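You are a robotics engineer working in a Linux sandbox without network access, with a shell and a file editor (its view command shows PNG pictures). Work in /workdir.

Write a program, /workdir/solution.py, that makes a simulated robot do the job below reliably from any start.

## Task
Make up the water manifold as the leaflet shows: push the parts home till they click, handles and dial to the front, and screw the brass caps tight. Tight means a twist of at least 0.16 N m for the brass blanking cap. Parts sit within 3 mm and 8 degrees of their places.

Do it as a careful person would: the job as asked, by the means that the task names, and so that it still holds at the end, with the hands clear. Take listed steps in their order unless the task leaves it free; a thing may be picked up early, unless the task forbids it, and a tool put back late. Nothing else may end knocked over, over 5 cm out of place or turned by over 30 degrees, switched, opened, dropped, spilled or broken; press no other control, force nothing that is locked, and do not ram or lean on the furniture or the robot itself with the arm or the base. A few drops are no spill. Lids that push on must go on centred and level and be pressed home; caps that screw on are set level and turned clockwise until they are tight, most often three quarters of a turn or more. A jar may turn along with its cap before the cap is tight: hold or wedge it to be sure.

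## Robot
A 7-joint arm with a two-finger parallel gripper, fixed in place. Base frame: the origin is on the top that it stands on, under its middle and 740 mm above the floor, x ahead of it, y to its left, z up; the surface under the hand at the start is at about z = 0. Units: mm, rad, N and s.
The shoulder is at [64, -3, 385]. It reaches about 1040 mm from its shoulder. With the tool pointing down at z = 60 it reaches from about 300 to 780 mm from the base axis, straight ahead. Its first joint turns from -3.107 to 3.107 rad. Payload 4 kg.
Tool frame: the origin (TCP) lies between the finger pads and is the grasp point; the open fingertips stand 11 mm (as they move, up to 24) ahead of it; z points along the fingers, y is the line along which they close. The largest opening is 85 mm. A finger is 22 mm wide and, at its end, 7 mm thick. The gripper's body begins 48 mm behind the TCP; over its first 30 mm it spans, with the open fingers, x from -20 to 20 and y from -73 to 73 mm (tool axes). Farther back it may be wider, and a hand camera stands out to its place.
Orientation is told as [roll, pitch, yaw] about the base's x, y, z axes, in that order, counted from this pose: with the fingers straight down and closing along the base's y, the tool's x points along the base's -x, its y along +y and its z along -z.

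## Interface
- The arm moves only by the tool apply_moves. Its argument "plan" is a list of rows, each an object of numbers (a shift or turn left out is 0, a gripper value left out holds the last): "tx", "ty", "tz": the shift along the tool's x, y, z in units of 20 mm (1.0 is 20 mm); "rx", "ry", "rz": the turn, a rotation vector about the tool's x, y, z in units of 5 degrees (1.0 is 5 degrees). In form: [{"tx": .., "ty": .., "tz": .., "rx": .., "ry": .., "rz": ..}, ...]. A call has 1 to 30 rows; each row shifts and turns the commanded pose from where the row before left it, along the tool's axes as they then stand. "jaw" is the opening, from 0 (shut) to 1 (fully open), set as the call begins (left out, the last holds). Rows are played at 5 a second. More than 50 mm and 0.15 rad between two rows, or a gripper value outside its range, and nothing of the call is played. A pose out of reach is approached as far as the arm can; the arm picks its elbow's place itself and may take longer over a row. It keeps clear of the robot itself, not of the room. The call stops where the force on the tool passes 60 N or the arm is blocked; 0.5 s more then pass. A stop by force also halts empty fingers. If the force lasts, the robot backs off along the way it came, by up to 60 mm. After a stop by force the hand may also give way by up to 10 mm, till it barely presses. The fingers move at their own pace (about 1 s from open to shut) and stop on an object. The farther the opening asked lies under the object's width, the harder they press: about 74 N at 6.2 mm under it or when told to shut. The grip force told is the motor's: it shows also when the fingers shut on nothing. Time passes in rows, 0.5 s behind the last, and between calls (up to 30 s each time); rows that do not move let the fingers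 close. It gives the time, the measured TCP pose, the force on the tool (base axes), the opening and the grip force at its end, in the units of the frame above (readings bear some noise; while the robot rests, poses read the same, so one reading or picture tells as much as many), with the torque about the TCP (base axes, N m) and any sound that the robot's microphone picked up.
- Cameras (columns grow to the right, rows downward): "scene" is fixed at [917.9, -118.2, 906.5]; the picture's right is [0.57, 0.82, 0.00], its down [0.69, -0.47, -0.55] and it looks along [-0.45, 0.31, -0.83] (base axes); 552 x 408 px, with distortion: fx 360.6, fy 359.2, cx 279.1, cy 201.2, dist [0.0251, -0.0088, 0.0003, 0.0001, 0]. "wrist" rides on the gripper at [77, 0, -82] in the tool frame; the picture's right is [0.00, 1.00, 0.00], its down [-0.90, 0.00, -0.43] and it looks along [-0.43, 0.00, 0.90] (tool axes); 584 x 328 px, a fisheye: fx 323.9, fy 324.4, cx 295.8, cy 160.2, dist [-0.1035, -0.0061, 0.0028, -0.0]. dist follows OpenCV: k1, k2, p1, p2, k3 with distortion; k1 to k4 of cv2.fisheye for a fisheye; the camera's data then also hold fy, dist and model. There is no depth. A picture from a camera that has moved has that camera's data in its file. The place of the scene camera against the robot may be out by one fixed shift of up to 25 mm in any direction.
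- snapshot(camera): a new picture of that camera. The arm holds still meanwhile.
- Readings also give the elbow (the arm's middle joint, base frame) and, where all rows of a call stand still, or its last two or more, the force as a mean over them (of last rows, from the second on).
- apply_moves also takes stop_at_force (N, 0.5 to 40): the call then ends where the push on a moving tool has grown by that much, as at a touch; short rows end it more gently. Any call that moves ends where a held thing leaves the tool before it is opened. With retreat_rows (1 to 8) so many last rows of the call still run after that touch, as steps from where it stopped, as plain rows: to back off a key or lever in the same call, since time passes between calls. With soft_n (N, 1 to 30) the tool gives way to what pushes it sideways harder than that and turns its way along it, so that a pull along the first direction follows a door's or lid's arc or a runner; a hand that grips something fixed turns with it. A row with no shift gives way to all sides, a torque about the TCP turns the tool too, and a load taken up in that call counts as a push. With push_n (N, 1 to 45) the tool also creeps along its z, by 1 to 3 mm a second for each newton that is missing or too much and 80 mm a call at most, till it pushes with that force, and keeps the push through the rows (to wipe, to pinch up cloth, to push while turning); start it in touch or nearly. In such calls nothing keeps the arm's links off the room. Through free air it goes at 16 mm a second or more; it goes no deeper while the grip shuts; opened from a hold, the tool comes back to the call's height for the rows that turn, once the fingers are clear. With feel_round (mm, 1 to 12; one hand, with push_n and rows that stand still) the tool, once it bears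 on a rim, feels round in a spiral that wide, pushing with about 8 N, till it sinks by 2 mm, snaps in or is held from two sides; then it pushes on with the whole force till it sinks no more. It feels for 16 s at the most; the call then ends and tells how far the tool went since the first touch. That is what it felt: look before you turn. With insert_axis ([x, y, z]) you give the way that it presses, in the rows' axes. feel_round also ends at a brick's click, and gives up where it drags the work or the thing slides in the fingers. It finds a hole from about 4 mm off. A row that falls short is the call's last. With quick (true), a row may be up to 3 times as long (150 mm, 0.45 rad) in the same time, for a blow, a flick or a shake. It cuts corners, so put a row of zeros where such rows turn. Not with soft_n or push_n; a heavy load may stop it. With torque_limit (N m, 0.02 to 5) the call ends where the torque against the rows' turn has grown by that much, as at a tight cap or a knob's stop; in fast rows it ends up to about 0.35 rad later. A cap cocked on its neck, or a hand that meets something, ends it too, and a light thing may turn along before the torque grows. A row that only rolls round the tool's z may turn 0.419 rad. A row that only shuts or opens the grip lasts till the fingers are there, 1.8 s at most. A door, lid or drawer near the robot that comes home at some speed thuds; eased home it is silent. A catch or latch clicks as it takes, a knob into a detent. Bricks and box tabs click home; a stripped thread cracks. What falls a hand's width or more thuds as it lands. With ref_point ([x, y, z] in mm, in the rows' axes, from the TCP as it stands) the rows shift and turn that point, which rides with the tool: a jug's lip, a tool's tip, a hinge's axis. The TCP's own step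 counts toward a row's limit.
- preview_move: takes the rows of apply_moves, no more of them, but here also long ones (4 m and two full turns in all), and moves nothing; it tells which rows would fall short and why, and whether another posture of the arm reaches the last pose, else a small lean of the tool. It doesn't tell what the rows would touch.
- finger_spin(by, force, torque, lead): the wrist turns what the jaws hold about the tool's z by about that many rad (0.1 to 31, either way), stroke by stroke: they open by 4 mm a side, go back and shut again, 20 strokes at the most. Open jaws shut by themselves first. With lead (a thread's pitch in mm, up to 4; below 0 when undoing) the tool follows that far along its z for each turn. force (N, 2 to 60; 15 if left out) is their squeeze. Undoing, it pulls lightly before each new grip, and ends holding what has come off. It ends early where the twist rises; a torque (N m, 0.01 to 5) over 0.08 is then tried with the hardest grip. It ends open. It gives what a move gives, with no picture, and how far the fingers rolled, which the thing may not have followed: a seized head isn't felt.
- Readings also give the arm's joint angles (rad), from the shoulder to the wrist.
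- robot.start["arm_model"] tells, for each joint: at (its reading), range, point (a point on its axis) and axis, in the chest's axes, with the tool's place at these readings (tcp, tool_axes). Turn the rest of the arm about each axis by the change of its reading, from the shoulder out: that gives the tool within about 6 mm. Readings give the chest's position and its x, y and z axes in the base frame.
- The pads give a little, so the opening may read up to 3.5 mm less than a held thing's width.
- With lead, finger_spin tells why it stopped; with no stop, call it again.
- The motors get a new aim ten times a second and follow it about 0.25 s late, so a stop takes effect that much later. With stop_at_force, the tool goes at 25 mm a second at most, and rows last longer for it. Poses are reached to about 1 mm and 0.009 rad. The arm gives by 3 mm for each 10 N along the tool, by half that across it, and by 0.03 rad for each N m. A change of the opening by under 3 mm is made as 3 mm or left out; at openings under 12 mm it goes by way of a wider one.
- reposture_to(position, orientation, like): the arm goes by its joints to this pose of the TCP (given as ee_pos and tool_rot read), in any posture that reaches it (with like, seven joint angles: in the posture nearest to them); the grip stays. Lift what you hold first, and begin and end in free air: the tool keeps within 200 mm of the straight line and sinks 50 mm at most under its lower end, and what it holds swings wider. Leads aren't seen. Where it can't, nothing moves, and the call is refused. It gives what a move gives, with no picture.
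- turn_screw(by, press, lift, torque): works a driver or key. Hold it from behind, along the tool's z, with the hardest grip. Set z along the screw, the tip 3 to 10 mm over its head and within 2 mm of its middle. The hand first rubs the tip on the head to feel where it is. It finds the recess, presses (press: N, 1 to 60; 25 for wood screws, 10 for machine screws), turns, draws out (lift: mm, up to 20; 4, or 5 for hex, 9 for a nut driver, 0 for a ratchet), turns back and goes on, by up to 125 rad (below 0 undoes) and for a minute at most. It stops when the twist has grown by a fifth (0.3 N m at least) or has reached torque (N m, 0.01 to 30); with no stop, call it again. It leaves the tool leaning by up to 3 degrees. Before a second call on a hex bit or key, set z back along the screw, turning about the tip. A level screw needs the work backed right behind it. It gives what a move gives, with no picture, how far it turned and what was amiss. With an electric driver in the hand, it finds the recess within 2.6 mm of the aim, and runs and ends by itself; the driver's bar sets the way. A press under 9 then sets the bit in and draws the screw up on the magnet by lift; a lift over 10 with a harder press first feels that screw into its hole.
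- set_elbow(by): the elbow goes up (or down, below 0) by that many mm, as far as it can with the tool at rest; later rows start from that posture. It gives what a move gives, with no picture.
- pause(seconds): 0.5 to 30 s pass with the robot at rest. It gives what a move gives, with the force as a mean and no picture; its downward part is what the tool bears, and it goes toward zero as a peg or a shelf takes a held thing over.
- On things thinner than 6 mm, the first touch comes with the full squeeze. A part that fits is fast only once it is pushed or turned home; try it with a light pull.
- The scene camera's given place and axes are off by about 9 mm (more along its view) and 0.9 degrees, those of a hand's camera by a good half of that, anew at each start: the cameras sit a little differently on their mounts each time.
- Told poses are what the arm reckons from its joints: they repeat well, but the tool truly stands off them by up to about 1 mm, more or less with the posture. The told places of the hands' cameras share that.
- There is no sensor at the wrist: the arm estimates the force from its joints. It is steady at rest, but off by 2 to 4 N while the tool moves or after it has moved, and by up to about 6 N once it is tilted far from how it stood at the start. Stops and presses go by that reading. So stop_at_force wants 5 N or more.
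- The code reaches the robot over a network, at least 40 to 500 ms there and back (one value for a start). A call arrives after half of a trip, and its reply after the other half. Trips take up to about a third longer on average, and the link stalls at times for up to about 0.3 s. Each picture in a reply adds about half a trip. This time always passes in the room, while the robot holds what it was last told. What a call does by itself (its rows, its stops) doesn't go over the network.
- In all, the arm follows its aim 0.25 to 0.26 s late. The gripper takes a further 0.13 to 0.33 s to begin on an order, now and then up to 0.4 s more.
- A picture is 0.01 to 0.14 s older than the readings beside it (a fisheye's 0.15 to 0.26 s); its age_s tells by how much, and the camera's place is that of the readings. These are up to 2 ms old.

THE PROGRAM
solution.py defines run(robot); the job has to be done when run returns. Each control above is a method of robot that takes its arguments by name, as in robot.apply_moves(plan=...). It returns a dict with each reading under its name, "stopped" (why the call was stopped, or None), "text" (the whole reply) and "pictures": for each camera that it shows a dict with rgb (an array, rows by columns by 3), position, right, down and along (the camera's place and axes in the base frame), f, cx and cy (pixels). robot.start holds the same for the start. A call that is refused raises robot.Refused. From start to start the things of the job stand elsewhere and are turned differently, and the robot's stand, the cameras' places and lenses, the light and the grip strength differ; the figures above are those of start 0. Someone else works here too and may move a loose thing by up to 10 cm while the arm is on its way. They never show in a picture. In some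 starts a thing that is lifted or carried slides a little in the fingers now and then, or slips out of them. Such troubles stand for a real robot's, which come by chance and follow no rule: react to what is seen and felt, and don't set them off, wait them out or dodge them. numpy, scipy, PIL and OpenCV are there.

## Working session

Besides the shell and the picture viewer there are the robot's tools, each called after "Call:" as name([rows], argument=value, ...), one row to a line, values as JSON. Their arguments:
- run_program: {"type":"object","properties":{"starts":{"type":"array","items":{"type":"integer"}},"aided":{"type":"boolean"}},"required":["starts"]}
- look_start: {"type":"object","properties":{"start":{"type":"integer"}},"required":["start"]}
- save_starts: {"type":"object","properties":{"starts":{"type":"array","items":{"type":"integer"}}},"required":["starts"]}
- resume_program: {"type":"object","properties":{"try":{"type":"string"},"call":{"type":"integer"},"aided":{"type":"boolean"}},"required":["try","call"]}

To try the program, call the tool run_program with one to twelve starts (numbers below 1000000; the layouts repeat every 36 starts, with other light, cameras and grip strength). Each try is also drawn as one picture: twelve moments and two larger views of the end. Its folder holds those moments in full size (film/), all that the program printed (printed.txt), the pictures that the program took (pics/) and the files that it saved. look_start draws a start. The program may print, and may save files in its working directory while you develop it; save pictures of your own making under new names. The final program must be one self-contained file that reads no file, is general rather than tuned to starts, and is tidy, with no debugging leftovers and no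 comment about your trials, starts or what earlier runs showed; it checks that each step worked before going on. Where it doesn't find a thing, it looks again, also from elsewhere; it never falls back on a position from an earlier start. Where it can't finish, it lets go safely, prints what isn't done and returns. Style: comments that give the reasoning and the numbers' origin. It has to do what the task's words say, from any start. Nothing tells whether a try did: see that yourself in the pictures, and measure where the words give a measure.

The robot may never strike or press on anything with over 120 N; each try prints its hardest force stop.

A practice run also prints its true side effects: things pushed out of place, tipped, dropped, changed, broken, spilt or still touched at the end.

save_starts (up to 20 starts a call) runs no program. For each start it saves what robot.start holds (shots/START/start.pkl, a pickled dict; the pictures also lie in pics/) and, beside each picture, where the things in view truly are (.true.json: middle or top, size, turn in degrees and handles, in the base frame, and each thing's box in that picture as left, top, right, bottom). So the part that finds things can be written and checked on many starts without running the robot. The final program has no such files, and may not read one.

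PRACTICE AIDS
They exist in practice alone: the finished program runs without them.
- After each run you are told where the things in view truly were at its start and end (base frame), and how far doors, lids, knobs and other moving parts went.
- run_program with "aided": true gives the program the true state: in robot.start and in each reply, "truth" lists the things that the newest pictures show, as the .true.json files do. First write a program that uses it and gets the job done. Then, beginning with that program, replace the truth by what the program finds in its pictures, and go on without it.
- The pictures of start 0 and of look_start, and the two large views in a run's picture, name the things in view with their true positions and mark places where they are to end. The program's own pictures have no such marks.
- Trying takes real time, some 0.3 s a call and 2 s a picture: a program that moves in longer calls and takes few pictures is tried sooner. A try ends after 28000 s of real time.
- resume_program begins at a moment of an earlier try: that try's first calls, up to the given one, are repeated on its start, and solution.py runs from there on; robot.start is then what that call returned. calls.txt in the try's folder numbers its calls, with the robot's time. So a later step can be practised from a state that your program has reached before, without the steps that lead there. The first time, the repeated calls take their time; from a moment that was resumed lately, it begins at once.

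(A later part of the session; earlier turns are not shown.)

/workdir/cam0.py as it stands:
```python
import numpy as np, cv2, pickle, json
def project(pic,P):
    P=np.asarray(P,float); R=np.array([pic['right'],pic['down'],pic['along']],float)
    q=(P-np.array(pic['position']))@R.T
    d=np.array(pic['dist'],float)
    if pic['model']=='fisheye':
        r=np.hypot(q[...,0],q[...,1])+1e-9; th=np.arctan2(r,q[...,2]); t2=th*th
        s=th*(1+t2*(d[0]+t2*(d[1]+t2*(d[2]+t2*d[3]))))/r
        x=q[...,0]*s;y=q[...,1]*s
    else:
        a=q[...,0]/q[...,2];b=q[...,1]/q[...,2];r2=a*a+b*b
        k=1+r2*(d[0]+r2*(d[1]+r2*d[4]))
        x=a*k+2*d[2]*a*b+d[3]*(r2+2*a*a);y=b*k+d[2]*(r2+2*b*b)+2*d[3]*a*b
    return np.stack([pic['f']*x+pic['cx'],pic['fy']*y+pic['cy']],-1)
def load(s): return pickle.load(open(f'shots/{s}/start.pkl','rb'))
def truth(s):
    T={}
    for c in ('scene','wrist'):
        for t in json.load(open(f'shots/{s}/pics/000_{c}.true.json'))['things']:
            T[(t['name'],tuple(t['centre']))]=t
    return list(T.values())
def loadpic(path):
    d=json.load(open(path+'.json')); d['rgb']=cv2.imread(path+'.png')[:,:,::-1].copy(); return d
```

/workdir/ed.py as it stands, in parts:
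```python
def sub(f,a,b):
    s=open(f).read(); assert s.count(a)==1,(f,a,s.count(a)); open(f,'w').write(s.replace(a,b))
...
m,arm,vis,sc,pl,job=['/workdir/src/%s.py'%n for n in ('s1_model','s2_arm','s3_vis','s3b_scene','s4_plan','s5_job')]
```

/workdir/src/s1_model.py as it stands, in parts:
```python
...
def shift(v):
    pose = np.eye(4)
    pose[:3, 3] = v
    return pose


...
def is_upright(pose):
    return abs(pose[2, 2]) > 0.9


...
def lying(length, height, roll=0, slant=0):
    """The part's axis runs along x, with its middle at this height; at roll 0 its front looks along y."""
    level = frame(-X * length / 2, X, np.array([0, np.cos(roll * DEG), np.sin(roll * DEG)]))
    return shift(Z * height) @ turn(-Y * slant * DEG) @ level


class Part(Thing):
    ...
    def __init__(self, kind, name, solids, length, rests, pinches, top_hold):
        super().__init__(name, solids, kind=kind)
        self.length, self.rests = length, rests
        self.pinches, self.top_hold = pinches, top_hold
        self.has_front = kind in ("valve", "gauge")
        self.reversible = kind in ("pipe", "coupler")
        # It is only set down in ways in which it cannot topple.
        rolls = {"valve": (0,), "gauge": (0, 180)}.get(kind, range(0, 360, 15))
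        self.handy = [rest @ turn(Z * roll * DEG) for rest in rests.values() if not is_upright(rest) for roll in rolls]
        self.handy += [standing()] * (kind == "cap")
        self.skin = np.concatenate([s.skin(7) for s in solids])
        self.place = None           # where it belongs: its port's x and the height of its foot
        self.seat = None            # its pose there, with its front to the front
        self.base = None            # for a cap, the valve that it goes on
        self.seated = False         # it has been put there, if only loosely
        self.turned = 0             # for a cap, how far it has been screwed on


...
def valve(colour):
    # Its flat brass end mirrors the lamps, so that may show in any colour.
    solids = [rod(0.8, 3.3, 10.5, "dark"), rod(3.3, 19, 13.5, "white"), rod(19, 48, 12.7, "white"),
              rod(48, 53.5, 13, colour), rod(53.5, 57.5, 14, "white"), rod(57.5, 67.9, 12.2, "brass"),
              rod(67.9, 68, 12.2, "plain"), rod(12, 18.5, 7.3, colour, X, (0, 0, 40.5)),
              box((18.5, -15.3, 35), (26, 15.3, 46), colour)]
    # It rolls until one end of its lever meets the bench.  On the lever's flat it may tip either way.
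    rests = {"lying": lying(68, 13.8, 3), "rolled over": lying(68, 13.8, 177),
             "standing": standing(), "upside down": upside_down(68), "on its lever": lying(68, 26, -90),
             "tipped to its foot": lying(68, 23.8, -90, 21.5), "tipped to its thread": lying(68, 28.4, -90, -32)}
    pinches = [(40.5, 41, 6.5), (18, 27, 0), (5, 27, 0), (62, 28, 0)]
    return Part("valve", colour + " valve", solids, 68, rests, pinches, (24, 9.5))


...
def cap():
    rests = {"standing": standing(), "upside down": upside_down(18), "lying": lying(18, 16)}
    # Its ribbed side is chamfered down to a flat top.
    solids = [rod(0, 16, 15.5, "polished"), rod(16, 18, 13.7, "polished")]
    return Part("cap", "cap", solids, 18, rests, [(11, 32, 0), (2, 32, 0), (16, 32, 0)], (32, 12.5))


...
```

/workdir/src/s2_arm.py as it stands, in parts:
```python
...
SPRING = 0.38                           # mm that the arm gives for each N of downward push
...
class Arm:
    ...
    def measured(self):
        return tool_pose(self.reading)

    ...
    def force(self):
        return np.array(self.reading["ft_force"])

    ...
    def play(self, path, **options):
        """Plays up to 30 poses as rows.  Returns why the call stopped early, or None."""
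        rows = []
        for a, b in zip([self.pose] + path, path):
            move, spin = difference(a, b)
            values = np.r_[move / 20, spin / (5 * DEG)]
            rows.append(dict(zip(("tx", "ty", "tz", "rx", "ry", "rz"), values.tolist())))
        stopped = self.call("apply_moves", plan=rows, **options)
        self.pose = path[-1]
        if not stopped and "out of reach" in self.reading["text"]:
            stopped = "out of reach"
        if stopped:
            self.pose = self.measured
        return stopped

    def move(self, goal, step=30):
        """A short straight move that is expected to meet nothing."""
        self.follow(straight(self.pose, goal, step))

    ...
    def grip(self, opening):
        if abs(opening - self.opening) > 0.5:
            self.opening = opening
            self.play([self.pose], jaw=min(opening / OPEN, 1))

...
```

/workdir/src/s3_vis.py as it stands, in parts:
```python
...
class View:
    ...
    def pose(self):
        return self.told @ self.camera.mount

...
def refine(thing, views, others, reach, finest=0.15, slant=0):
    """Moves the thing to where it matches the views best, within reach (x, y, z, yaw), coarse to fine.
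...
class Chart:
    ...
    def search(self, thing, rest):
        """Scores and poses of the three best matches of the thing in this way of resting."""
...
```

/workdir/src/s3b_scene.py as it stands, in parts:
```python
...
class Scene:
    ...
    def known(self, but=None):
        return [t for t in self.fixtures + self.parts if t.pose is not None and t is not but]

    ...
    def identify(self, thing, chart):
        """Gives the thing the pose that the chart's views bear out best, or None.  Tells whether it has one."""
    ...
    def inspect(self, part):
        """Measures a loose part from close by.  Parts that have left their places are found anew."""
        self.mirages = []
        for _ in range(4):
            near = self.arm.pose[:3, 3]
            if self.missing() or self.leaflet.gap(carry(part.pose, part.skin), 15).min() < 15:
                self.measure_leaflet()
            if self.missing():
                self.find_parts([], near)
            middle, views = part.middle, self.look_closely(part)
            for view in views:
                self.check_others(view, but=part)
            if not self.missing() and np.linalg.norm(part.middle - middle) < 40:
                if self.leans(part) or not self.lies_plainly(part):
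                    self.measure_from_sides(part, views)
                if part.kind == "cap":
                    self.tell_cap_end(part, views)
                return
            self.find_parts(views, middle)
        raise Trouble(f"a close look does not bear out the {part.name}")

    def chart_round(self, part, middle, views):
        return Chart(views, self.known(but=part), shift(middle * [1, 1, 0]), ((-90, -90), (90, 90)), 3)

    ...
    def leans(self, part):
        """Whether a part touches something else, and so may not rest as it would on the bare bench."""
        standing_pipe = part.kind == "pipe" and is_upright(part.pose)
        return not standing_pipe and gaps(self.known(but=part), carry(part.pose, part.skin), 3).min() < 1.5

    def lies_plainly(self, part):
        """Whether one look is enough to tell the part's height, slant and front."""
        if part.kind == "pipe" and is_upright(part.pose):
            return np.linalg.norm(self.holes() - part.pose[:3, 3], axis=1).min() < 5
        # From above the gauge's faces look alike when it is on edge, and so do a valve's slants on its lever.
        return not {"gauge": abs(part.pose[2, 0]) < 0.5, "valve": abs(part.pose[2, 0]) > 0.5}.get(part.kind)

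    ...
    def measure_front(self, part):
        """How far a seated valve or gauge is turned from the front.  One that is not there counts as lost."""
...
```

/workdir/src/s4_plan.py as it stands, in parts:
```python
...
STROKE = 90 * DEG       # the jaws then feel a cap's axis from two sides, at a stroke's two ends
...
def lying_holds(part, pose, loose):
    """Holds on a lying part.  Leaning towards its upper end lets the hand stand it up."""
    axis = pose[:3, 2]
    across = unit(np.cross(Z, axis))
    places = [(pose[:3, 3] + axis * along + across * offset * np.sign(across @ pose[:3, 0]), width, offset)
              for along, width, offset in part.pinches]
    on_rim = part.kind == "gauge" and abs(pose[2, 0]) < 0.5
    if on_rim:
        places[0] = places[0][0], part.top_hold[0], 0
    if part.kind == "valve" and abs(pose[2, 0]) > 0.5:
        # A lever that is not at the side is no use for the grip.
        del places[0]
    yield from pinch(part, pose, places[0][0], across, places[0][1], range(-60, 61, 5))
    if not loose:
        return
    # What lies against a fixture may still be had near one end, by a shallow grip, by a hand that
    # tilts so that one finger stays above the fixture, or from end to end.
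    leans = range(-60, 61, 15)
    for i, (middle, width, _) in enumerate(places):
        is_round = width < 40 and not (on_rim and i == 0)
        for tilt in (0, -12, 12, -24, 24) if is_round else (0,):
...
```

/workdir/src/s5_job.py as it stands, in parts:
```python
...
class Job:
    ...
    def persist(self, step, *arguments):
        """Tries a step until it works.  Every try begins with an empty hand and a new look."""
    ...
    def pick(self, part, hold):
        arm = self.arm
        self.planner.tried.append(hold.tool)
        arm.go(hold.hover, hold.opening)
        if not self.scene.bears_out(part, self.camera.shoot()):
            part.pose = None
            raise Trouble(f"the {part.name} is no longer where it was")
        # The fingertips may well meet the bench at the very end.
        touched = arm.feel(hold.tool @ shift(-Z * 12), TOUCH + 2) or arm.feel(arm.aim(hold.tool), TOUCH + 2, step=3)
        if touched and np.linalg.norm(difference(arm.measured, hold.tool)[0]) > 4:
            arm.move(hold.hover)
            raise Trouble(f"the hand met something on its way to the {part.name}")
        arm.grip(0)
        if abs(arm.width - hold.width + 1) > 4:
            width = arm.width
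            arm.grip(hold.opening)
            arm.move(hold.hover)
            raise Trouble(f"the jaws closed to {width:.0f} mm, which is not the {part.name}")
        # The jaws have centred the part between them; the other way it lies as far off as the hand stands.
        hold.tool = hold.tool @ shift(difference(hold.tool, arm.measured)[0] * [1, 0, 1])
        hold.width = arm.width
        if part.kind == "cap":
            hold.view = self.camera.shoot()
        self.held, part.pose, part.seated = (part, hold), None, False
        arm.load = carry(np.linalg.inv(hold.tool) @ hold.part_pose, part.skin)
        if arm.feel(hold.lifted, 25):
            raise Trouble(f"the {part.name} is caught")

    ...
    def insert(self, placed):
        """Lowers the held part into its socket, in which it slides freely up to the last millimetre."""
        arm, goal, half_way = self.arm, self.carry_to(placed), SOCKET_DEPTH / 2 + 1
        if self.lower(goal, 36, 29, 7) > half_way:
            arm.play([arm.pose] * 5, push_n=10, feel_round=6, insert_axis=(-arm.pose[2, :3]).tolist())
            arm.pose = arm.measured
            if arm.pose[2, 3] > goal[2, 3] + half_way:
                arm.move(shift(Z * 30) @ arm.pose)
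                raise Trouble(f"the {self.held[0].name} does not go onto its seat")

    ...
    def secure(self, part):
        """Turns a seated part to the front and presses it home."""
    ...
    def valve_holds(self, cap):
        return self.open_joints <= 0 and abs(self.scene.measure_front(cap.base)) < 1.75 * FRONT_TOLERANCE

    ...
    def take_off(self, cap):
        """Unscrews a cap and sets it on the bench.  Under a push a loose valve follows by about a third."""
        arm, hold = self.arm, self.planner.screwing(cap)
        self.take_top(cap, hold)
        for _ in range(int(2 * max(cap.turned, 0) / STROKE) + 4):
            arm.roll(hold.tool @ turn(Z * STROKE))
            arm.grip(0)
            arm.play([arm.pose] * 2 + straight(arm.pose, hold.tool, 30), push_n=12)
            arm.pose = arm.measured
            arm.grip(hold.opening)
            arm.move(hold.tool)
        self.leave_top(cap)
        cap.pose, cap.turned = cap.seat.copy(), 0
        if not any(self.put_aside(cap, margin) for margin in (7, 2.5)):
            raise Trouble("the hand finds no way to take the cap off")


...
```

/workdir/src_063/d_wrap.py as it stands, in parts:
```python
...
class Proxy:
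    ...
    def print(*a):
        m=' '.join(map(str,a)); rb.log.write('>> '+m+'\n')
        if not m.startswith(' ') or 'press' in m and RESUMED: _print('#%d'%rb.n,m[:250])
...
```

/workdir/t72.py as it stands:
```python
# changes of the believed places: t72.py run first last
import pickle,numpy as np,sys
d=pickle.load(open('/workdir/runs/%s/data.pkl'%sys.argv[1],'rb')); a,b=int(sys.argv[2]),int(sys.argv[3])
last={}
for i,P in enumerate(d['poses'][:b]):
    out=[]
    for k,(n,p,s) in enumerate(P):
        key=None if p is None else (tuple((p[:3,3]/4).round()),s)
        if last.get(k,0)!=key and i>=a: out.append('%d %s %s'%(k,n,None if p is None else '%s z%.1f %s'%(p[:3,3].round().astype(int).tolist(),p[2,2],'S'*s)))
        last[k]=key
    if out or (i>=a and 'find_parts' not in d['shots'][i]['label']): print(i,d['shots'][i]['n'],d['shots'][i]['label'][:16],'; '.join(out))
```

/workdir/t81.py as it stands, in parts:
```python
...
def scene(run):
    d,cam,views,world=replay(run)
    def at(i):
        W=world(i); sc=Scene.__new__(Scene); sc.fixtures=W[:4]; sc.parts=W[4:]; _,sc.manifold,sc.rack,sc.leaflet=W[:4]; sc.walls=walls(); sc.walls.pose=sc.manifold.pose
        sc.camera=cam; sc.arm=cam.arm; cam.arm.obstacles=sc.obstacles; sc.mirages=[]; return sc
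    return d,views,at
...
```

```bash
cd /workdir && cat ed.py mk.sh mkres.py t66.py t81.py t68.py t60.py src/d_wrap.py; ls runs 2>/dev/null | tail -5; ls
```

```text
def sub(f,a,b):
    s=open(f).read(); assert s.count(a)==1,(f,a,s.count(a)); open(f,'w').write(s.replace(a,b))
def block(f,a,b,new):
    s=open(f).read(); assert s.count(a)==1,(f,a); i=s.index(a); j=s.index(b,i+1) if b else len(s); open(f,'w').write(s[:i]+new+s[j:])
m,arm,vis,sc,pl,job=['/workdir/src/%s.py'%n for n in ('s1_model','s2_arm','s3_vis','s3b_scene','s4_plan','s5_job')]
#!/bin/sh
cd /workdir && cat src/s1_model.py src/s2_arm.py src/s3_vis.py src/s3b_scene.py src/s4_plan.py src/s5_job.py $1 > solution.py && python -m py_compile solution.py && (python -m pyflakes solution.py 2>/dev/null | head; wc -l solution.py)
import sys,pickle,glob,subprocess,numpy as np,zlib,base64,re
run,call,exp=sys.argv[1],int(sys.argv[2]),sys.argv[3]
d=pickle.load(open(glob.glob(f'/workdir/runs/{run}*/data.pkl')[0],'rb'))
ns=[s['n'] for s in d['shots']]
i=min([k for k,n in enumerate(ns) if n>call] or [len(ns)-1]) if 'next' in sys.argv else max(k for k,n in enumerate(ns) if n<=call)
pic={k:v for k,v in d['shots'][0]['pic'].items() if k!='png'}
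st=dict(start={k:d['start'][k] for k in('arm_model','chest position','chest axes')},pic=pic,poses=d['poses'][i],mount=d['mount'],in_tool=d['in_tool'],wood=d['wood'])
blob=base64.b85encode(zlib.compress(pickle.dumps(st,2))).decode()
wrap=open('/workdir/src/d_wrap.py').read()
wrap=wrap.replace("rb=Proxy(robot); job=Job(rb)","rb=Proxy(robot); rb.n=%d; job=restore(rb)"%call).replace("job.run();","exp(job,rb);")
wrap=wrap.replace('RESUMED=False','RESUMED=True')
open('/tmp/res.py','w').write(wrap+f'''
import zlib,base64
def restore(rb):
    st=pickle.loads(zlib.decompress(base64.b85decode({blob!r})))
    now=rb.r.pause(seconds=0.5); rb.last=now
    rb.start=dict(now); rb.start.update(st['start']); rb.start['pictures']=dict(wrist=dict(st['pic'],rgb=np.zeros((328,584,3),np.uint8)))
    job=Job(rb); c=job.camera; c.mount,c.in_tool,c.wood=st['mount'],st['in_tool'],st['wood']
    for t,(n,p,s) in zip(job.scene.fixtures+job.parts,st['poses']): t.pose=p; t.seated=s
    job.scene.walls.pose=job.scene.manifold.pose; job.arm.opening=job.arm.width
    for part in job.parts: part.seat = job.scene.manifold.pose @ shift([part.place[0], 0, part.place[1]]) @ turn(-Z * np.pi / 2)
    return job
def st(arm,tag=''):
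    r=arm.reading; print(tag,np.round(r['ee_pos'],1).tolist(),r['ft_force'],np.round(r['torque'],2).tolist(),r['gripper_width'],r.get('heard') or '',(r['stopped'] or '')[:40])
'''+open(exp).read())
print(subprocess.run(['/workdir/mk.sh','/tmp/res.py'],capture_output=True,text=True))
# standing pipes / odd rests in far and close views
from t56 import *
import sys
def scene(run):
    d,cam,views,world=replay(run)
    def at(i):
        W=world(i); sc=Scene.__new__(Scene); sc.fixtures=W[:4]; sc.parts=W[4:]; _,sc.manifold,sc.rack,sc.leaflet=W[:4]; sc.walls=walls(); sc.walls.pose=sc.manifold.pose
        sc.camera=cam; sc.arm=cam.arm; cam.arm.obstacles=sc.obstacles; sc.mirages=[]; return sc
    return d,views,at
if __name__=='__main__':
  for run,c,first,k in (('057_start38',(258,484,48),10,0),('057_start44',(496,-100,33),None,3),('057_start47',(241,286,61),None,1),('057_start53',(321,232,33),None,1)):
    d,views,at=scene(run); c=np.array(c,float); out=[]
    ii=[i for i in range(len(views)) if d['poses'][i][4+k][1] is None and i>8 and 'find_parts' in views[i].label]
    if k==3: ii=[i for i in ii if d['poses'][i][6][2]]
    n=0
    for i in ii[:40]:
        sc=at(i); v=views[i]; p=sc.parts[k]
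        vis=v.shows(c[None],sc.known(),rim=20)[0]
        if not vis and n>5: continue
        n+=not vis
        sc.identify(p,Chart([v],sc.known(),sc.manifold.pose,BENCH,3.5))
        sl=np.degrees(np.arccos(unit(v.eye-c)[2]))
        out.append('%d:%s%s'%(i,'%.0f/%.0fdeg'%(np.linalg.norm(v.eye-c),sl) if vis else '-', '' if p.pose is None else '=%s%s'%('U' if is_upright(p.pose) else 'L',(p.middle-c).round().astype(int).tolist())))
    print(run,' '.join(out),flush=True)
# replays the survey's spot_parts of un-aided runs; prints the verdict's ingredients for true and false finds
from dev import *
import resource,dev
from multiprocessing import Pool
G=Scene.identify.__globals__
def scene(run):
    d,cam,views,world=replay(run)
    def at(i):
        W=world(i); sc=Scene.__new__(Scene); sc.fixtures=W[:4]; sc.parts=W[4:]; _,sc.manifold,sc.rack,sc.leaflet=W[:4]; sc.walls=walls(); sc.walls.pose=sc.manifold.pose
        sc.camera=cam; sc.arm=cam.arm; cam.arm.obstacles=sc.obstacles; sc.mirages=[]; return sc
    return d,views,at
def one(run):
    d,views,at=scene(run); n=next(i for i in range(len(views)) if any(p[1] is not None for p in d['poses'][i][4:]))
    sc=at(n); W=true_world(layout(int(run.split('start')[1])))[1]
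    for p in sc.parts: p.pose=None
    m0=resource.getrusage(0).ru_maxrss//1000
    sc.spot_parts(views[:n]); out=[]
    for p in sc.parts:
        if p.pose is None: out.append(p.name+' -'); continue
        e=min(np.linalg.norm(t.middle-p.middle) for t in W if t.name==p.name)
        if p.kind in('valve','coupler') or e>15:
            others=sc.known(but=p); vs=[v for v in views[:n] if v.shows(p.middle[None],others)[0]] or views[:n]
            vs=sorted(vs,key=lambda v:np.linalg.norm(v.eye-p.middle))[:3]; S=[s for s in(Sketch(p,v,others) for v in vs) if s.count>8 and s.share>.25]
            s=max(S,key=lambda s:s.area)
            out.append(('FALSE ' if e>15 else '')+p.name.split()[0]+':'+','.join('%s%d/%.1f'%(c[0],100*len(q)/s.count,s.view.sample(s.view.evidence[c],carry(p.pose,q)).mean()) for c,q in s.faces.items() if len(q) and c!='white'))
    return run,m0,resource.getrusage(0).ru_maxrss//1000,' | '.join(out)
if __name__=='__main__':
    for r in Pool(2,maxtasksperchild=1).imap(one,[f.split('/')[-2] for p in sys.argv[1:] for f in sorted(glob.glob('/workdir/runs/%s*/data.pkl'%p))]): print(*r,flush=True)
# planner on one given pose: t68.py start name x y z yaw(axis, deg) [k seated]
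from dev import *
import resource
def world(l,k):
    st=cam0.load(l); B,W=true_world(layout(l)); K=kit()
    for i,q in enumerate(K):
        p=[t for t in W if t.name==q.name and not getattr(t,'used',0)]
        if not p: continue
        p=p[0]; p.used=1; p.seat=B@shift([q.place[0],0,q.place[1]])@turn(-Z*np.pi/2)
        if i<k: p.pose=p.seat; p.seated=True
        if i==k: part=p
    return st,B,W,part
if __name__=='__main__':
    l,k=int(sys.argv[1])%36,int(sys.argv[2]); x,y,z,yaw=map(float,sys.argv[3:7])
    st,B,W,p=world(l,k); p.pose=shift([x,y,z])@turn(Z*yaw*DEG)@p.rests[sys.argv[7] if len(sys.argv)>7 else 'lying']
    arm=Arm(FakeRobot(st),lambda:W); pl=Planner(arm)
    cur=from_polar(to_polar(B@DOWN)[0],400,200,0,0,0); start=(cur,arm.plan(arm.pose,arm.angles,cur,85)[2])
    print(p.name,p.middle,'gap',gaps([t for t in W if t is not p],carry(p.pose,p.skin),30).min())
    cv2.imwrite('v/a.png',topview(W,p.middle)[:,:,::-1])
    for kind,margin in (('fit',7),('rest',7),('fit',2.5),('rest',2.5),('push',0),('rest',1)):
        t=time.time(); r=pl.fitting(p,p.pose,p.seat,start,margin) if kind=='fit' else pl.resting(p,p.seat,B,start,margin) if kind=='rest' else pl.pushing(p)
        print(kind,margin,bool(r),'%.0fs'%(time.time()-t),resource.getrusage(0).ru_maxrss//1000,'MB',flush=True)
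# planner sweep over fallen poses: t60.py first last [show]
from dev import *
from multiprocessing import Pool
def case(seed):
    rng=np.random.default_rng(seed); l=seed%36
    st=cam0.load(l); B,W=true_world(layout(l)); K=kit(); k=rng.choice([0,1,2,3,4,5,6,4,5,6,7,7,8,9,10,11,11])
    for i,q in enumerate(K):
        p=[t for t in W if t.name==q.name and not getattr(t,'used',0)]
        if not p: continue
        p=p[0]; p.used=1; p.seat=B@shift([q.place[0],0,q.place[1]])@turn(-Z*np.pi/2)
        if i<k: p.pose=p.seat; p.seated=True
        if i==k: part=p
    try: p=part
    except NameError: return None
    others=[t for t in W if t is not p]; m0=p.middle.copy()
    name=rng.choice([n for n in p.rests for _ in range(1 if (is_upright(p.rests[n]) and p.kind!='cap') else 4)])
    for _ in range(200):
        c=m0+(p.seat[:3,3]-m0)*rng.uniform(0,1)+rng.normal(0,50,3); c[2]=0
        loc=np.linalg.inv(B)@np.r_[c,1]; on=abs(loc[0])<BOARD[0] and abs(loc[1])<BOARD[1]
        p.pose=shift(c+12*on*Z)@turn(Z*rng.uniform(0,7))@p.rests[name]@turn(Z*(0 if p.has_front else rng.uniform(0,7)))
        if gaps(others,carry(p.pose,p.skin),3).min()>-0.6: break
    else: return None
    if rng.uniform()<0.4 and not p.has_front and name=='lying':     # rolls until it meets something
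        way=np.cross(Z,p.pose[:3,2])*rng.choice([-1,1])
        for _ in range(150):
            q=shift(way)@p.pose; loc=np.linalg.inv(B)@q@p.bounds.pose
            if gaps(others,carry(q,p.skin)+0.7*Z,3).min()<0 or (on and not(abs(loc[0,3])<BOARD[0] and abs(loc[1,3])<BOARD[1])): break
            p.pose=q
    return l,st,B,W,p,name
def one(seed):
    c=case(seed)
    if not c: return seed,'none',''
    l,st,B,W,p,name=c; others=[t for t in W if t is not p]
    arm=Arm(FakeRobot(st),lambda:W); pl=Planner(arm); t0=time.time()
    cur=from_polar(to_polar(B@DOWN)[0],400,200,0,0,0); start=(cur,arm.plan(arm.pose,arm.angles,cur,85)[2])
    desc='%s %s at %s r%.0f gap%.0f'%(p.name,name,(np.linalg.inv(B)@p.pose@p.bounds.pose)[:3,3].round().tolist(),np.hypot(*(p.middle-SHOULDER)[:2]),gaps(others,carry(p.pose,p.skin),30).min()); seq=[]
    for _ in range(6):
        leans=gaps(others,carry(p.pose,p.skin),3).min()<1.5
        for kind,margin in (('fit',7),('rest',7),('fit',2.5),('rest',2.5),('push',0),('rest',1)):
            r=(not leans and pl.fitting(p,p.pose,p.seat,start,margin)) if kind=='fit' else pl.resting(p,p.seat,B,start,margin) if kind=='rest' else pl.pushing(p)
            if r: break
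        if not r: return seed,'FAIL',desc+' '+' '.join(seq)
        seq.append('%s%.0f'%(kind,margin))
        if kind=='fit': return seed,'ok',desc+' '+' '.join(seq)+' %.0fs'%(time.time()-t0)
        if kind=='rest': p.pose=r[1]
        else:
            p.pose=shift(unit((r[1]-r[0])[:3,3])*PUSH)@p.pose; loc=(np.linalg.inv(B)@p.pose@p.bounds.pose)[:3,3]
            if not(abs(loc[0])<BOARD[0] and abs(loc[1])<BOARD[1]): p.pose=shift(-Z*carry(p.pose,p.skin)[:,2].min().clip(0))@p.pose
    return seed,'LOOP',desc+' '+' '.join(seq)
if __name__=='__main__':
    n={}
    for seed,r,txt in Pool(2).imap_unordered(one,eval(sys.argv[1])):
        key=r+' '+' '.join(w for w in txt.split() if w[:3] in('fit','res','pus')); n[key]=n.get(key,0)+1
        if r not in('ok','none') or len(sys.argv)>2: print(seed,r,txt,flush=True)
    print(sorted(n.items(),key=lambda x:-x[1]))


# ---- dev only: logging
import time, traceback, pickle
class Proxy:
    def __init__(s, robot):
        s.r=robot; s.Refused=robot.Refused; s.start=robot.start; s.n=0; s.shots=[]; s.last=robot.start; s.log=open('log.txt','w'); s.truth=None
    def __getattr__(s,name):
        f=getattr(s.r,name)
        def g(**k):
            s.n+=1; rep=f(**k)
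            if name=='snapshot':
                p=dict(rep['pictures']['wrist']); p['png']=cv2.imencode('.png',np.asarray(p.pop('rgb'))[:,:,::-1])[1]
                who=[f.name for f in traceback.extract_stack()[:-1] if f.name not in('shoot','look','g','persist','run','mount','<module>','_run','inner')]
                s.shots.append(dict(label='/'.join(who[-2:]),pic=p,width=s.last['gripper_width'],truth=rep.get('truth'),n=s.n)); s.truth=rep.get('truth')
                s.log.write('#%d snapshot %d %s\n'%(s.n,len(s.shots)-1,s.shots[-1]['label']))
            elif 'ee_pos' in rep:
                s.last=rep; o={a:b for a,b in k.items() if a!='plan'}
                s.log.write('#%d %.1f %s%s %s p=%s F=%s w=%.1f q=%s %s %s\n'%(s.n,rep['t'],name,len(k['plan']) if 'plan' in k else '',o or '',rep['ee_pos'],rep['ft_force'],rep['gripper_width'],np.round(rep['joint angles'],1).tolist(),rep.get('heard') or '',rep['stopped'] or ('OUT OF REACH' if 'out of reach' in rep['text'] else '')))
            s.log.flush()
            return rep
        return g
_print=print; RESUMED=False
def run(robot):
    global print
    rb=Proxy(robot); job=Job(rb); short=[]
    def print(*a):
        m=' '.join(map(str,a)); rb.log.write('>> '+m+'\n')
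        if not m.startswith(' ') or 'press' in m and RESUMED: _print('#%d'%rb.n,m[:250])
    poses=[]
    shoot=job.camera.shoot
    def logged():
        v=shoot(); poses.append([(t.name,t.pose,getattr(t,'seated',0)) for t in job.scene.fixtures+job.parts]); return v
    job.camera.shoot=logged
    try:
        job.run(); print('DONE t=%.0f cpu=%.0f pics=%d'%(rb.last['t'],time.process_time(),len(rb.shots)))
    except Trouble:
        print('not done:',', '.join(p.name for p in job.parts if p not in job.done))
    except Exception:
        _print(traceback.format_exc()[-900:])
    finally:
        pickle.dump(dict(shots=rb.shots,poses=poses,mount=job.camera.mount,in_tool=job.camera.in_tool,wood=job.camera.wood,start={k:v for k,v in rb.start.items() if k!='pictures'}),open('data.pkl','wb'))
064_start229
064_start230
064_start231
064_start232
064_start233
__pycache__
base1.py
build.sh
cam0.py
dev.py
e1.py
e10.py
e11.py
e2.py
e3.py
e4.py
e5.py
e6.py
e7.py
e8.py
e9.py
ecom.py
ed.py
kin0.py
lc.sh
lg.sh
lib0.py
lint.py
m0.npy
mk.sh
mkdrop.sh
mkres.py
o1.txt
o2.txt
pics
runs
sheet.py
shots
solution.py
src
src_033
src_045
src_055
src_056
src_057
src_058
src_062
src_063
start0
t.py
t1.py
t10.py
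t11.py
t12.py
t13.py
t14.py
t15.py
t16.py
t17.py
t18.py
t19.py
t2.py
t20.py
t21.py
t22.py
t23.py
t24.py
t25.py
t26.py
t27.py
t3.py
t30.py
t31.py
t32.py
t33.py
t4.py
t40.py
t41.py
t42.py
t5.py
t50.py
t51.py
t52.py
t53.py
t54.py
t55.py
t56.py
t57.py
t58.py
t59.py
t6.py
t60.py
t61.py
t62.py
t63.py
t64.py
t65.py
t66.py
t67.py
t68.py
t69.py
t7.py
t70.py
t71.py
t72.py
t73.py
t74.py
t75.py
t76.py
t77.py
t78.py
t79.py
t8.py
t80.py
t81.py
t82.py
t9.py
tab.py
truth
v
vis0.py
```

```bash
cd /workdir && export OMP_NUM_THREADS=1 OPENBLAS_NUM_THREADS=1 && cp -r src src_064 && python - <<'E'
from ed import *
sub(m,'''    # It rolls until one end of its lever meets the bench.  On the lever's flat it may tip either way.
    rests = {"lying": lying(68, 13.8, 3), "rolled over": lying(68, 13.8, 177),
''','''    # As a rule it rolls until one end of its lever meets the bench.  On the lever's flat it may tip either way.
    rests = {"lying": lying(68, 13.8, 3), "rolled over": lying(68, 13.8, 177), "lever up": lying(68, 13.8, 90),
''')
sub(pl,'''    if part.kind == "valve" and abs(pose[2, 0]) > 0.5:
        # A lever that is not at the side is no use for the grip.
        del places[0]
''','''    if part.kind == "valve" and pose[2, 0] > 0.5:
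        # A lever that points up is taken by its two ends, with the fingertips beside the body below it.
        places[0] = pose[:3, 3] + axis * part.pinches[0][0] + 11 * Z, 32, 0
    if part.kind == "valve" and pose[2, 0] < -0.5:
        # One on which the valve lies is no use for the grip.
        del places[0]
''')
E
./mk.sh src/d_wrap.py; cat dev.py | head -80; python t72.py 064_start226 58 80 | cut -c1-220 | head -40
```

```text
2269 solution.py
# offline helpers
import sys,time,pickle,json,glob,os
def load_src(parts=('s1_model','s2_arm','s3_vis','s3b_scene','s4_plan','s5_job')):
    g={}
    for p in parts:
        f=f'/workdir/src/{p}.py'
        if os.path.exists(f): exec(compile(open(f).read(),f,'exec'),g)
    return g
globals().update({k:v for k,v in load_src().items() if not k.startswith('__')})
exec(open('/workdir/src/d_truth.py').read())
import cam0
np.set_printoptions(precision=2,suppress=True,linewidth=170)
class FakeRobot:
    class Refused(Exception): pass
    def __init__(s,start): s.start=start
def layout(s):
    f=f'/workdir/truth/{s%36}.json'
    return json.load(open(f)) if os.path.exists(f) else cam0.truth(s%36)
def data(run):
    d=pickle.load(open((glob.glob(f'/workdir/runs/{run}*/data.pkl') or sorted(glob.glob(f'/workdir/runs/*_start{run}/data.pkl')))[-1],'rb'))
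    for s in d['shots']: s['pic']['rgb']=cv2.imdecode(s['pic']['png'],1)[:,:,::-1].copy()
    return d
def sheet(ims,cols,path,scale=1):
    ims=[cv2.resize(i,None,fx=scale,fy=scale,interpolation=cv2.INTER_AREA if scale<1 else cv2.INTER_CUBIC) for i in ims]
    while len(ims)%cols: ims.append(ims[0]*0)
    cv2.imwrite(path,np.vstack([np.hstack(ims[i:i+cols]) for i in range(0,len(ims),cols)])[:,:,::-1])
RUNS={int(k):v for k,v in json.load(open('/workdir/truth/runs.json')).items()}
def setup(l,calibrated=False):
    """layout l: data, true bench, true things, arm, camera, views"""
    d=data(RUNS[l]); st=dict(d['start']); st['pictures']=cam0.load(l)['pictures']
    B,W=true_world(layout(l)); arm=Arm(FakeRobot(st),lambda:W); cam=Camera(arm)
    arm.reading=dict(st); arm.reading['pictures']={'wrist':d['shots'][0]['pic']}; cam=Camera(arm)
    cam.in_tool=frame((76.9,0,-81.2),(-0.432,0,0.902),Y)
    if calibrated: cam.mount=mount_of(MOUNTS[l])
    views=[]
    for s in d['shots']:
        v=View(s['pic'],cam,s['width']); v.label=s['label']; views.append(v)
    cam.learn_wood(views[:2])
    return d,B,W,arm,cam,views
def draw(im,v,things,col=(255,0,255),k=1,step=3):
    for t in things:
        for s in t.solids:
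            p,_=s.outline(carry(np.linalg.inv(t.pose),v.eye[None])[0],step)
            p=carry(t.pose,p); p=p[in_sight(p,v.eye,things)]
            for u in v.project(p): cv2.circle(im,tuple(np.round(((u+.5)*k-.5)*16).astype(int)),12 if k>2 else 0,col,-1,cv2.LINE_8,4)
    return im
MOUNTS={int(k):np.array(v) for k,v in json.load(open('/workdir/truth/mounts.json')).items()}
def mount_of(m): return shift(m[:3])@turn(m[3:6])
if os.path.exists('/workdir/truth/mounts2.json'): REF=MOUNTS; MOUNTS={int(k):np.array(v) for k,v in json.load(open('/workdir/truth/mounts2.json')).items()}
cv2.setNumThreads(1)
def replay(run):
    """views of a real run, with the run's own calibration; and things as the program knew them at each shot"""
    d=data(run); st=dict(d['start']); st['pictures']={'wrist':d['shots'][0]['pic']}
    arm=Arm(FakeRobot(st),lambda:[]); cam=Camera(arm); cam.in_tool=d['in_tool']; cam.mount=d['mount']; cam.wood=d['wood']
    views=[]
    for s in d['shots']:
        v=View(s['pic'],cam,s['width']); v.label=s['label']; views.append(v)
    def world(i):
        ts=[stand(),manifold(),rack(),leaflet()]+kit()
        for t,(n,p,s) in zip(ts,d['poses'][i]): t.pose=p; t.seated=s
        for t in ts[4:]:
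            if ts[1].pose is not None: t.seat=ts[1].pose@shift([t.place[0],0,t.place[1]])@turn(-Z*np.pi/2)
        return ts
    return d,cam,views,world
def overlay(v,things,c=None,r=60,k=4):
    im=cv2.resize(v.rgb,None,fx=k,fy=k,interpolation=cv2.INTER_CUBIC); raw=im.copy()
    draw(im,v,[t for t in things if t.pose is not None and t.name not in("stand",)],k=k,step=1.2)
    if c is None: return raw,im
    u=np.round(v.project(np.array([c]))[0]*k).astype(int); R=r*k
    f=lambda a: cv2.copyMakeBorder(a,R,R,R,R,0)[np.clip(u[1],0,a.shape[0]):,np.clip(u[0],0,a.shape[1]):][:2*R,:2*R]
    return f(raw),f(im)
def topview(W,c,r=150,k=1.6,tools=()):
    n=int(2*r*k); ax=np.linspace(-r,r,n); im=np.full((n,n,3),(190,160,120),np.uint8); top=np.zeros((n,n))
    COL=dict(white=(240,240,240),dark=(30,30,30),brass=(200,170,40),polished=(230,200,40),copper=(190,90,40),blue=(0,60,220),red=(220,0,0),green=(0,150,40),plain=(150,120,80),dial=(255,255,255))
    eye=np.r_[c[:2],1e5]; P=np.stack(np.meshgrid(c[0]+ax,c[1]-ax),-1).reshape(-1,2); rays=unit(np.c_[P,np.zeros(len(P))]-eye)
    for t in W:
        if t.pose is None: continue
        e=(eye-t.pose[:3,3])@t.pose[:3,:3]; rr=rays@t.pose[:3,:3]
        for s in t.solids:
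            z=(1e5-s.entry(e,rr)).reshape(n,n); m=z>top; top[m]=z[m]; im[m]=COL.get(s.colour,(90,90,110))
58 355 look_aslant/logg 
59 359 pick/logged 
60 381 looks_at_seat/lo 9 red valve [372, 71, 89] z1.0 S
61 394 looks_at_seat/lo 
62 407 looks_at_seat/lo 
63 411 look_aslant/logg 
64 418 pick/logged 
65 432 look_aslant/logg 
66 439 pick/logged 10 green valve [375, -11, 14] z0.0 
67 450 look_aslant/logg 
68 454 pick/logged 10 green valve [381, -9, 14] z0.0 
69 466 look_aslant/logg 
70 473 pick/logged 10 green valve [386, -5, 14] z0.0 
71 487 look_aslant/logg 
72 494 pick/logged 10 green valve [391, -1, 14] z0.0 
73 504 look_aslant/logg 
74 509 pick/logged 10 green valve [397, 2, 14] z0.0 
75 522 look_aslant/logg 
76 529 pick/logged 10 green valve [402, 6, 14] z0.0 
77 539 look_aslant/logg 
78 543 pick/logged 10 green valve [409, 8, 14] z0.0 
```

```bash
cd /workdir && export OMP_NUM_THREADS=1 OPENBLAS_NUM_THREADS=1 && cat > t83.py <<'E'
# scores of each rest for valves in close looks
from dev import *
from t81 import scene
import sys
def scores(sc,p,views):
    others=sc.known(but=p); chart=sc.chart_round(p,p.middle,views); out={}; keep=p.pose
    for name,rest in p.rests.items():
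        if is_upright(rest): continue
        s,pose=chart.search(p,rest)[0]; p.pose=pose
        c,e=refine(p,views,others,(6,6,0,.15),finest=.3); out[name]=(s,c,e); p.pose=keep
    return out
def roll(p): return np.degrees(np.arctan2(p.pose[2,0],p.pose[:3,0]@np.cross(Z,p.pose[:3,2])))
if __name__=='__main__':
    run=sys.argv[1]; d,views,at=scene(run)
    for i in eval(sys.argv[2]):
        sc=at(i); p=sc.parts[int(sys.argv[3])]
        if p.pose is None: continue
        o=scores(sc,p,[views[i]])
        sc.identify(p,sc.chart_round(p,p.middle,[views[i]]))
        print(i,' '.join('%s:%.2f/%.2f+%.2f'%(k[:8],*v) for k,v in o.items() if k[:3]!='tip'),'->',None if p.pose is None else round(roll(p)))
E
python t83.py 064_start226 "(63,65,67,69,71,73,75,77)" 6;  python t83.py 064_start226 "range(8,16)" 6
```

```text
63 lying:1.11/0.51+0.50 rolled o:0.91/0.36+0.48 lever up:1.34/0.83+0.53 on its l:1.04/0.44+0.52 -> 90
65 lying:1.09/0.52+0.49 rolled o:0.91/0.40+0.46 lever up:1.34/0.82+0.52 on its l:1.02/0.47+0.51 -> 90
67 lying:1.03/0.43+0.47 rolled o:1.05/0.40+0.48 lever up:1.35/0.81+0.56 on its l:0.98/0.40+0.48 -> 90
69 lying:1.07/0.53+0.46 rolled o:0.88/0.39+0.44 lever up:1.33/0.83+0.51 on its l:0.96/0.48+0.47 -> 90
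71 lying:1.06/0.52+0.46 rolled o:0.86/0.39+0.44 lever up:1.29/0.82+0.53 on its l:0.92/0.47+0.45 -> 90
73 lying:0.94/0.43+0.45 rolled o:0.97/0.41+0.46 lever up:1.23/0.82+0.53 on its l:0.93/0.44+0.43 -> 90
75 lying:1.10/0.51+0.48 rolled o:0.87/0.37+0.46 lever up:1.23/0.82+0.52 on its l:0.88/0.44+0.43 -> 90
77 lying:0.94/0.43+0.46 rolled o:0.97/0.41+0.46 lever up:1.28/0.81+0.53 on its l:0.91/0.43+0.41 -> 90
8 lying:1.01/0.70+0.57 rolled o:0.73/0.28+0.50 lever up:0.73/0.44+0.47 on its l:0.87/0.51+0.57 -> 3
9 lying:0.00/-1.00+0.00 rolled o:0.00/-1.00+0.00 lever up:0.00/-1.00+0.00 on its l:0.00/-1.00+0.00 -> None
10 lying:0.85/0.73+0.54 rolled o:0.69/0.34+0.48 lever up:0.77/0.19+0.46 on its l:0.72/0.33+0.44 -> 3
11 lying:0.16/-1.00+0.00 rolled o:0.15/-1.00+0.00 lever up:0.16/-1.00+0.00 on its l:0.15/-1.00+0.00 -> None
12 lying:0.14/-1.00+0.00 rolled o:0.14/-1.00+0.00 lever up:0.14/-1.00+0.00 on its l:0.14/-1.00+0.00 -> None
13 lying:0.24/-1.00+0.00 rolled o:0.25/-1.00+0.00 lever up:0.26/-1.00+0.00 on its l:0.25/-1.00+0.00 -> None
14 lying:0.00/-1.00+0.00 rolled o:0.00/-1.00+0.00 lever up:0.00/-1.00+0.00 on its l:0.00/-1.00+0.00 -> None
15 lying:0.01/-1.00+0.00 rolled o:0.01/-1.00+0.00 lever up:0.00/-1.00+0.00 on its l:0.00/-1.00+0.00 -> None
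```

```bash
cd /workdir && export OMP_NUM_THREADS=1 OPENBLAS_NUM_THREADS=1 && python - <<'E'
from ed import *
sub(m,'''        self.seated = False         # it has been put there, if only loosely
''','''        self.seated = False         # it has been put there, if only loosely
        self.in_doubt = False       # the last grip did not find it as it seemed to lie
''')
sub(sc,'''                if self.leans(part) or not self.lies_plainly(part):''','''                if part.in_doubt or self.leans(part) or not self.lies_plainly(part):''')
sub(job,'''        # The fingertips may well meet the bench at the very end.
''','''        part.in_doubt = True
        # The fingertips may well meet the bench at the very end.
''')
sub(job,'''        self.held, part.pose, part.seated = (part, hold), None, False
''','''        self.held, part.pose, part.seated, part.in_doubt = (part, hold), None, False, False
''')
sub(arm,'''        if stopped:
            self.pose = self.measured
        return stopped
''','''        if stopped:
            self.pose = self.measured
        elif "push_n" in options:
            # The tool has crept on by itself, and is held back by what it pushes on.
            self.pose = shift(-Z * SPRING * self.force[2]) @ self.measured
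        return stopped
''')
sub(job,'''            arm.pose = arm.measured
            if arm.pose[2, 3] > goal[2, 3] + half_way:''','''            if arm.measured[2, 3] > goal[2, 3] + half_way:''')
sub(job,'''push_n=12)
            arm.pose = arm.measured
''','''push_n=12)
''')
E
./mk.sh src/d_wrap.py; for yaw in 0 90 200; do python t68.py 226 6 400 0 0 $yaw "lever up"; done; ./lc.sh 064_start232 770 830 | cut -c1-200
```

```text
2272 solution.py
green valve [400.4   0.   19.8] gap -5.3050000000000015
fit 7 False 0s 152 MB
rest 7 True 5s 152 MB
fit 2.5 True 3s 152 MB
rest 2.5 True 6s 152 MB
push 0 True 11s 152 MB
rest 1 True 5s 152 MB
green valve [400.    0.4  19.8] gap -5.811
fit 7 False 0s 152 MB
rest 7 True 7s 152 MB
fit 2.5 False 0s 152 MB
rest 2.5 True 7s 152 MB
push 0 True 8s 152 MB
rest 1 True 7s 152 MB
green valve [399.62  -0.14  19.8 ] gap -5.811000000000002
fit 7 False 0s 152 MB
rest 7 True 5s 152 MB
fit 2.5 False 0s 152 MB
rest 2.5 True 5s 152 MB
push 0 True 10s 152 MB
rest 1 True 5s 152 MB
#770 1803.7 swing p=[506,-204,202] F=[1.0,-1.1,0.6] w=30.7
#771 1804.9 mv1 jaw0.49 p=[506,-204,202] F=[1.1,-1.0,0.5] w=42.4
#772 1810.2 swing p=[506,-204,202] F=[2.6,-0.8,0.6] w=42.4
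#773 1811.4 mv1 jaw0.34 p=[506,-204,202] F=[2.7,-0.9,0.6] w=30.7
#774 1816.8 swing p=[506,-204,202] F=[1.5,0.7,0.2] w=30.7
#775 1818.0 mv1 jaw0.49 p=[506,-205,202] F=[1.4,0.6,0.0] w=42.4
#776 1823.3 swing p=[506,-205,202] F=[0.5,0.4,0.8] w=42.4
#777 1824.6 mv1 jaw0.34 p=[506,-205,202] F=[0.5,0.3,0.9] w=30.7
#778 1827.6 swing p=[506,-205,202] F=[1.2,0.0,-0.2] w=30.7
#779 1828.8 mv1 jaw0.49 p=[506,-205,202] F=[1.1,-0.1,-0.3] w=42.4
#780 1831.8 swing p=[506,-205,203] F=[1.5,0.1,0.0] w=42.4
#781 1833.2 mv1 jaw0.34 p=[506,-205,203] F=[1.5,-0.2,0.3] w=32.0
#782 1837.1 finger_spin {'by': 1,'torque': 0,'lead': 2} p=[506,-205,202] F=[3.1,-0.9,0.7] w=32.0 pop it has come off its thread and is still held
#783 1838.5 mv1 jaw0.49 p=[506,-205,202] F=[3.0,-1.2,0.6] w=41.6 snap
#784 1839.5 mv2  p=[506,-204,240] F=[1.6,-0.8,0.5] w=41.6
#785 1841.1 mv1 jaw1.0 p=[506,-205,240] F=[1.7,-0.5,0.5] w=85.3
#786 1843.5 swing p=[516,-165,302] F=[2.1,-0.3,1.1] w=85.3
#788 snapshot 65 looks_at_seat
#789 1848.5 swing p=[445,-121,256] F=[2.7,0.6,0.4] w=85.3
#790 1851.8 swing p=[436,-227,285] F=[2.6,-0.5,-0.2] w=85.3
#792 snapshot 66 looks_at_seat
>> trouble: the green valve has come loose
#793 1858.6 swing p=[433,-127,237] F=[2.8,0.7,0.1] w=85.3
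#794 1862.0 swing p=[511,-169,265] F=[0.8,-0.9,1.5] w=85.3
#796 snapshot 67 looks_at_seat
#797 1867.1 swing p=[432,-115,219] F=[3.0,-1.5,0.0] w=85.3
#798 1870.8 swing p=[432,-231,247] F=[3.3,0.1,0.1] w=85.3
#800 snapshot 68 looks_at_seat
#801 1877.8 mv1 jaw0.49 p=[433,-231,247] F=[3.3,0.1,0.2] w=42.4
#802 1880.9 swing p=[476,-155,236] F=[3.0,-1.6,-1.1] w=42.4
#803 1883.9 swing p=[506,-205,240] F=[2.3,-0.3,0.6] w=42.4
#804 1885.7 mv6 {sf9} p=[506,-205,212] F=[2.3,-0.6,0.8] w=42.4
#805 1886.7 mv2 {sf9} p=[506,-205,203] F=[2.5,-1.3,0.4] w=42.4
#806 1892.0 swing p=[506,-206,202] F=[1.6,-2.0,0.2] w=42.4
#807 1893.6 mv1 jaw0.0 p=[506,-205,202] F=[2.2,-1.0,0.1] w=31.2
#808 1897.2 mv15 {'push_n': 12} p=[507,-204,203] F=[0.1,2.0,13.9] w=31.2
#809 1898.9 mv1 jaw0.49 p=[507,-204,203] F=[1.7,-2.4,1.6] w=42.1
#810 1899.7 mv1  p=[506,-206,196] F=[2.4,-1.4,1.9] w=42.1
>> trouble: the tool fell short of its pose
#811 1900.9 mv3  p=[505,-206,246] F=[2.7,-1.3,0.3] w=42.1
#812 1902.7 mv1 jaw1.0 p=[505,-206,246] F=[3.0,-1.8,-0.2] w=85.3
#813 1904.5 swing p=[522,-189,269] F=[2.2,-1.1,0.4] w=85.3
#815 snapshot 69 looks_at_seat
#816 1908.6 swing p=[464,-207,218] F=[2.1,-0.6,0.0] w=85.3
#817 1911.6 swing p=[428,-251,237] F=[3.4,0.3,0.5] w=85.3
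#819 snapshot 70 looks_at_seat
#820 1918.5 mv1 jaw0.49 p=[428,-251,237] F=[3.4,0.4,0.2] w=42.1
#821 1925.2 swing p=[506,-205,239] F=[1.7,-1.0,0.6] w=42.1
#822 1927.0 mv6 {sf9} p=[506,-206,213] F=[2.9,-2.1,0.4] w=42.1
#823 1928.2 mv3 {sf9} p=[506,-205,202] F=[2.2,-1.4,1.7] w=42.1
#824 1933.6 swing p=[506,-205,203] F=[1.5,-0.6,-0.4] w=42.1
#825 1935.0 mv1 jaw0.0 p=[506,-205,203] F=[0.5,-0.6,0.6] w=31.2
#826 1938.6 mv15 {'push_n': 12} p=[507,-205,203] F=[-0.3,2.8,13.1] w=31.2
#827 1940.2 mv1 jaw0.49 p=[507,-205,203] F=[2.6,0.6,-0.2] w=42.1
#828 1941.1 mv1  p=[505,-205,196] F=[3.8,0.0,1.2] w=42.1
>> trouble: the tool fell short of its pose
#829 1942.3 mv3  p=[505,-206,246] F=[2.0,-1.1,1.8] w=42.1
#830 1944.1 mv1 jaw1.0 p=[506,-206,246] F=[1.9,-0.9,1.6] w=85.3
```

```bash
cd /workdir && grep -n "finger_spin" runs/064_start232/calls.txt | tail -3 | cut -c1-160; grep -A12 "finger_spin" runs/064_start232/calls.txt | tail -13 | cut -c1-100; cat > e12.py <<'E'
def exp(job,rb):
    job.done=job.parts[:10]; cap=job.parts[10]; cap.turned=21.5-STROKE; cap.seated=True
    if cap.pose is None: cap.pose=shift(-Z*7)@cap.seat
    job.arm.sounds="popsnap"; job.clicks_due=0
    print('front',np.degrees(job.scene.measure_front(cap.base)))
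    if job.valve_holds(cap):
        job.take_off(cap); job.secure(cap.base)
    job.persist(job.mount,cap); job.done.append(cap)
    part=job.parts[11]; job.arm.sounds, job.planner.tried = "", []; job.clicks_due=1
    job.persist(job.mount,part)
E
```

```text
879:879 2076.2 s finger_spin
883:883 2089.0 s finger_spin
887:887 2110.2 s finger_spin
887 2110.2 s finger_spin
888 2111.2 s apply_moves
889 2112.2 s apply_moves
890 2114.0 s apply_moves
891 2118.5 s reposture_to
892 2119.6 s pause
893 2119.8 s snapshot
894 2122.9 s reposture_to
895 2125.7 s reposture_to
896 2126.9 s pause
897 2127.0 s snapshot
898 2132.1 s reposture_to
899 2135.0 s reposture_to
```

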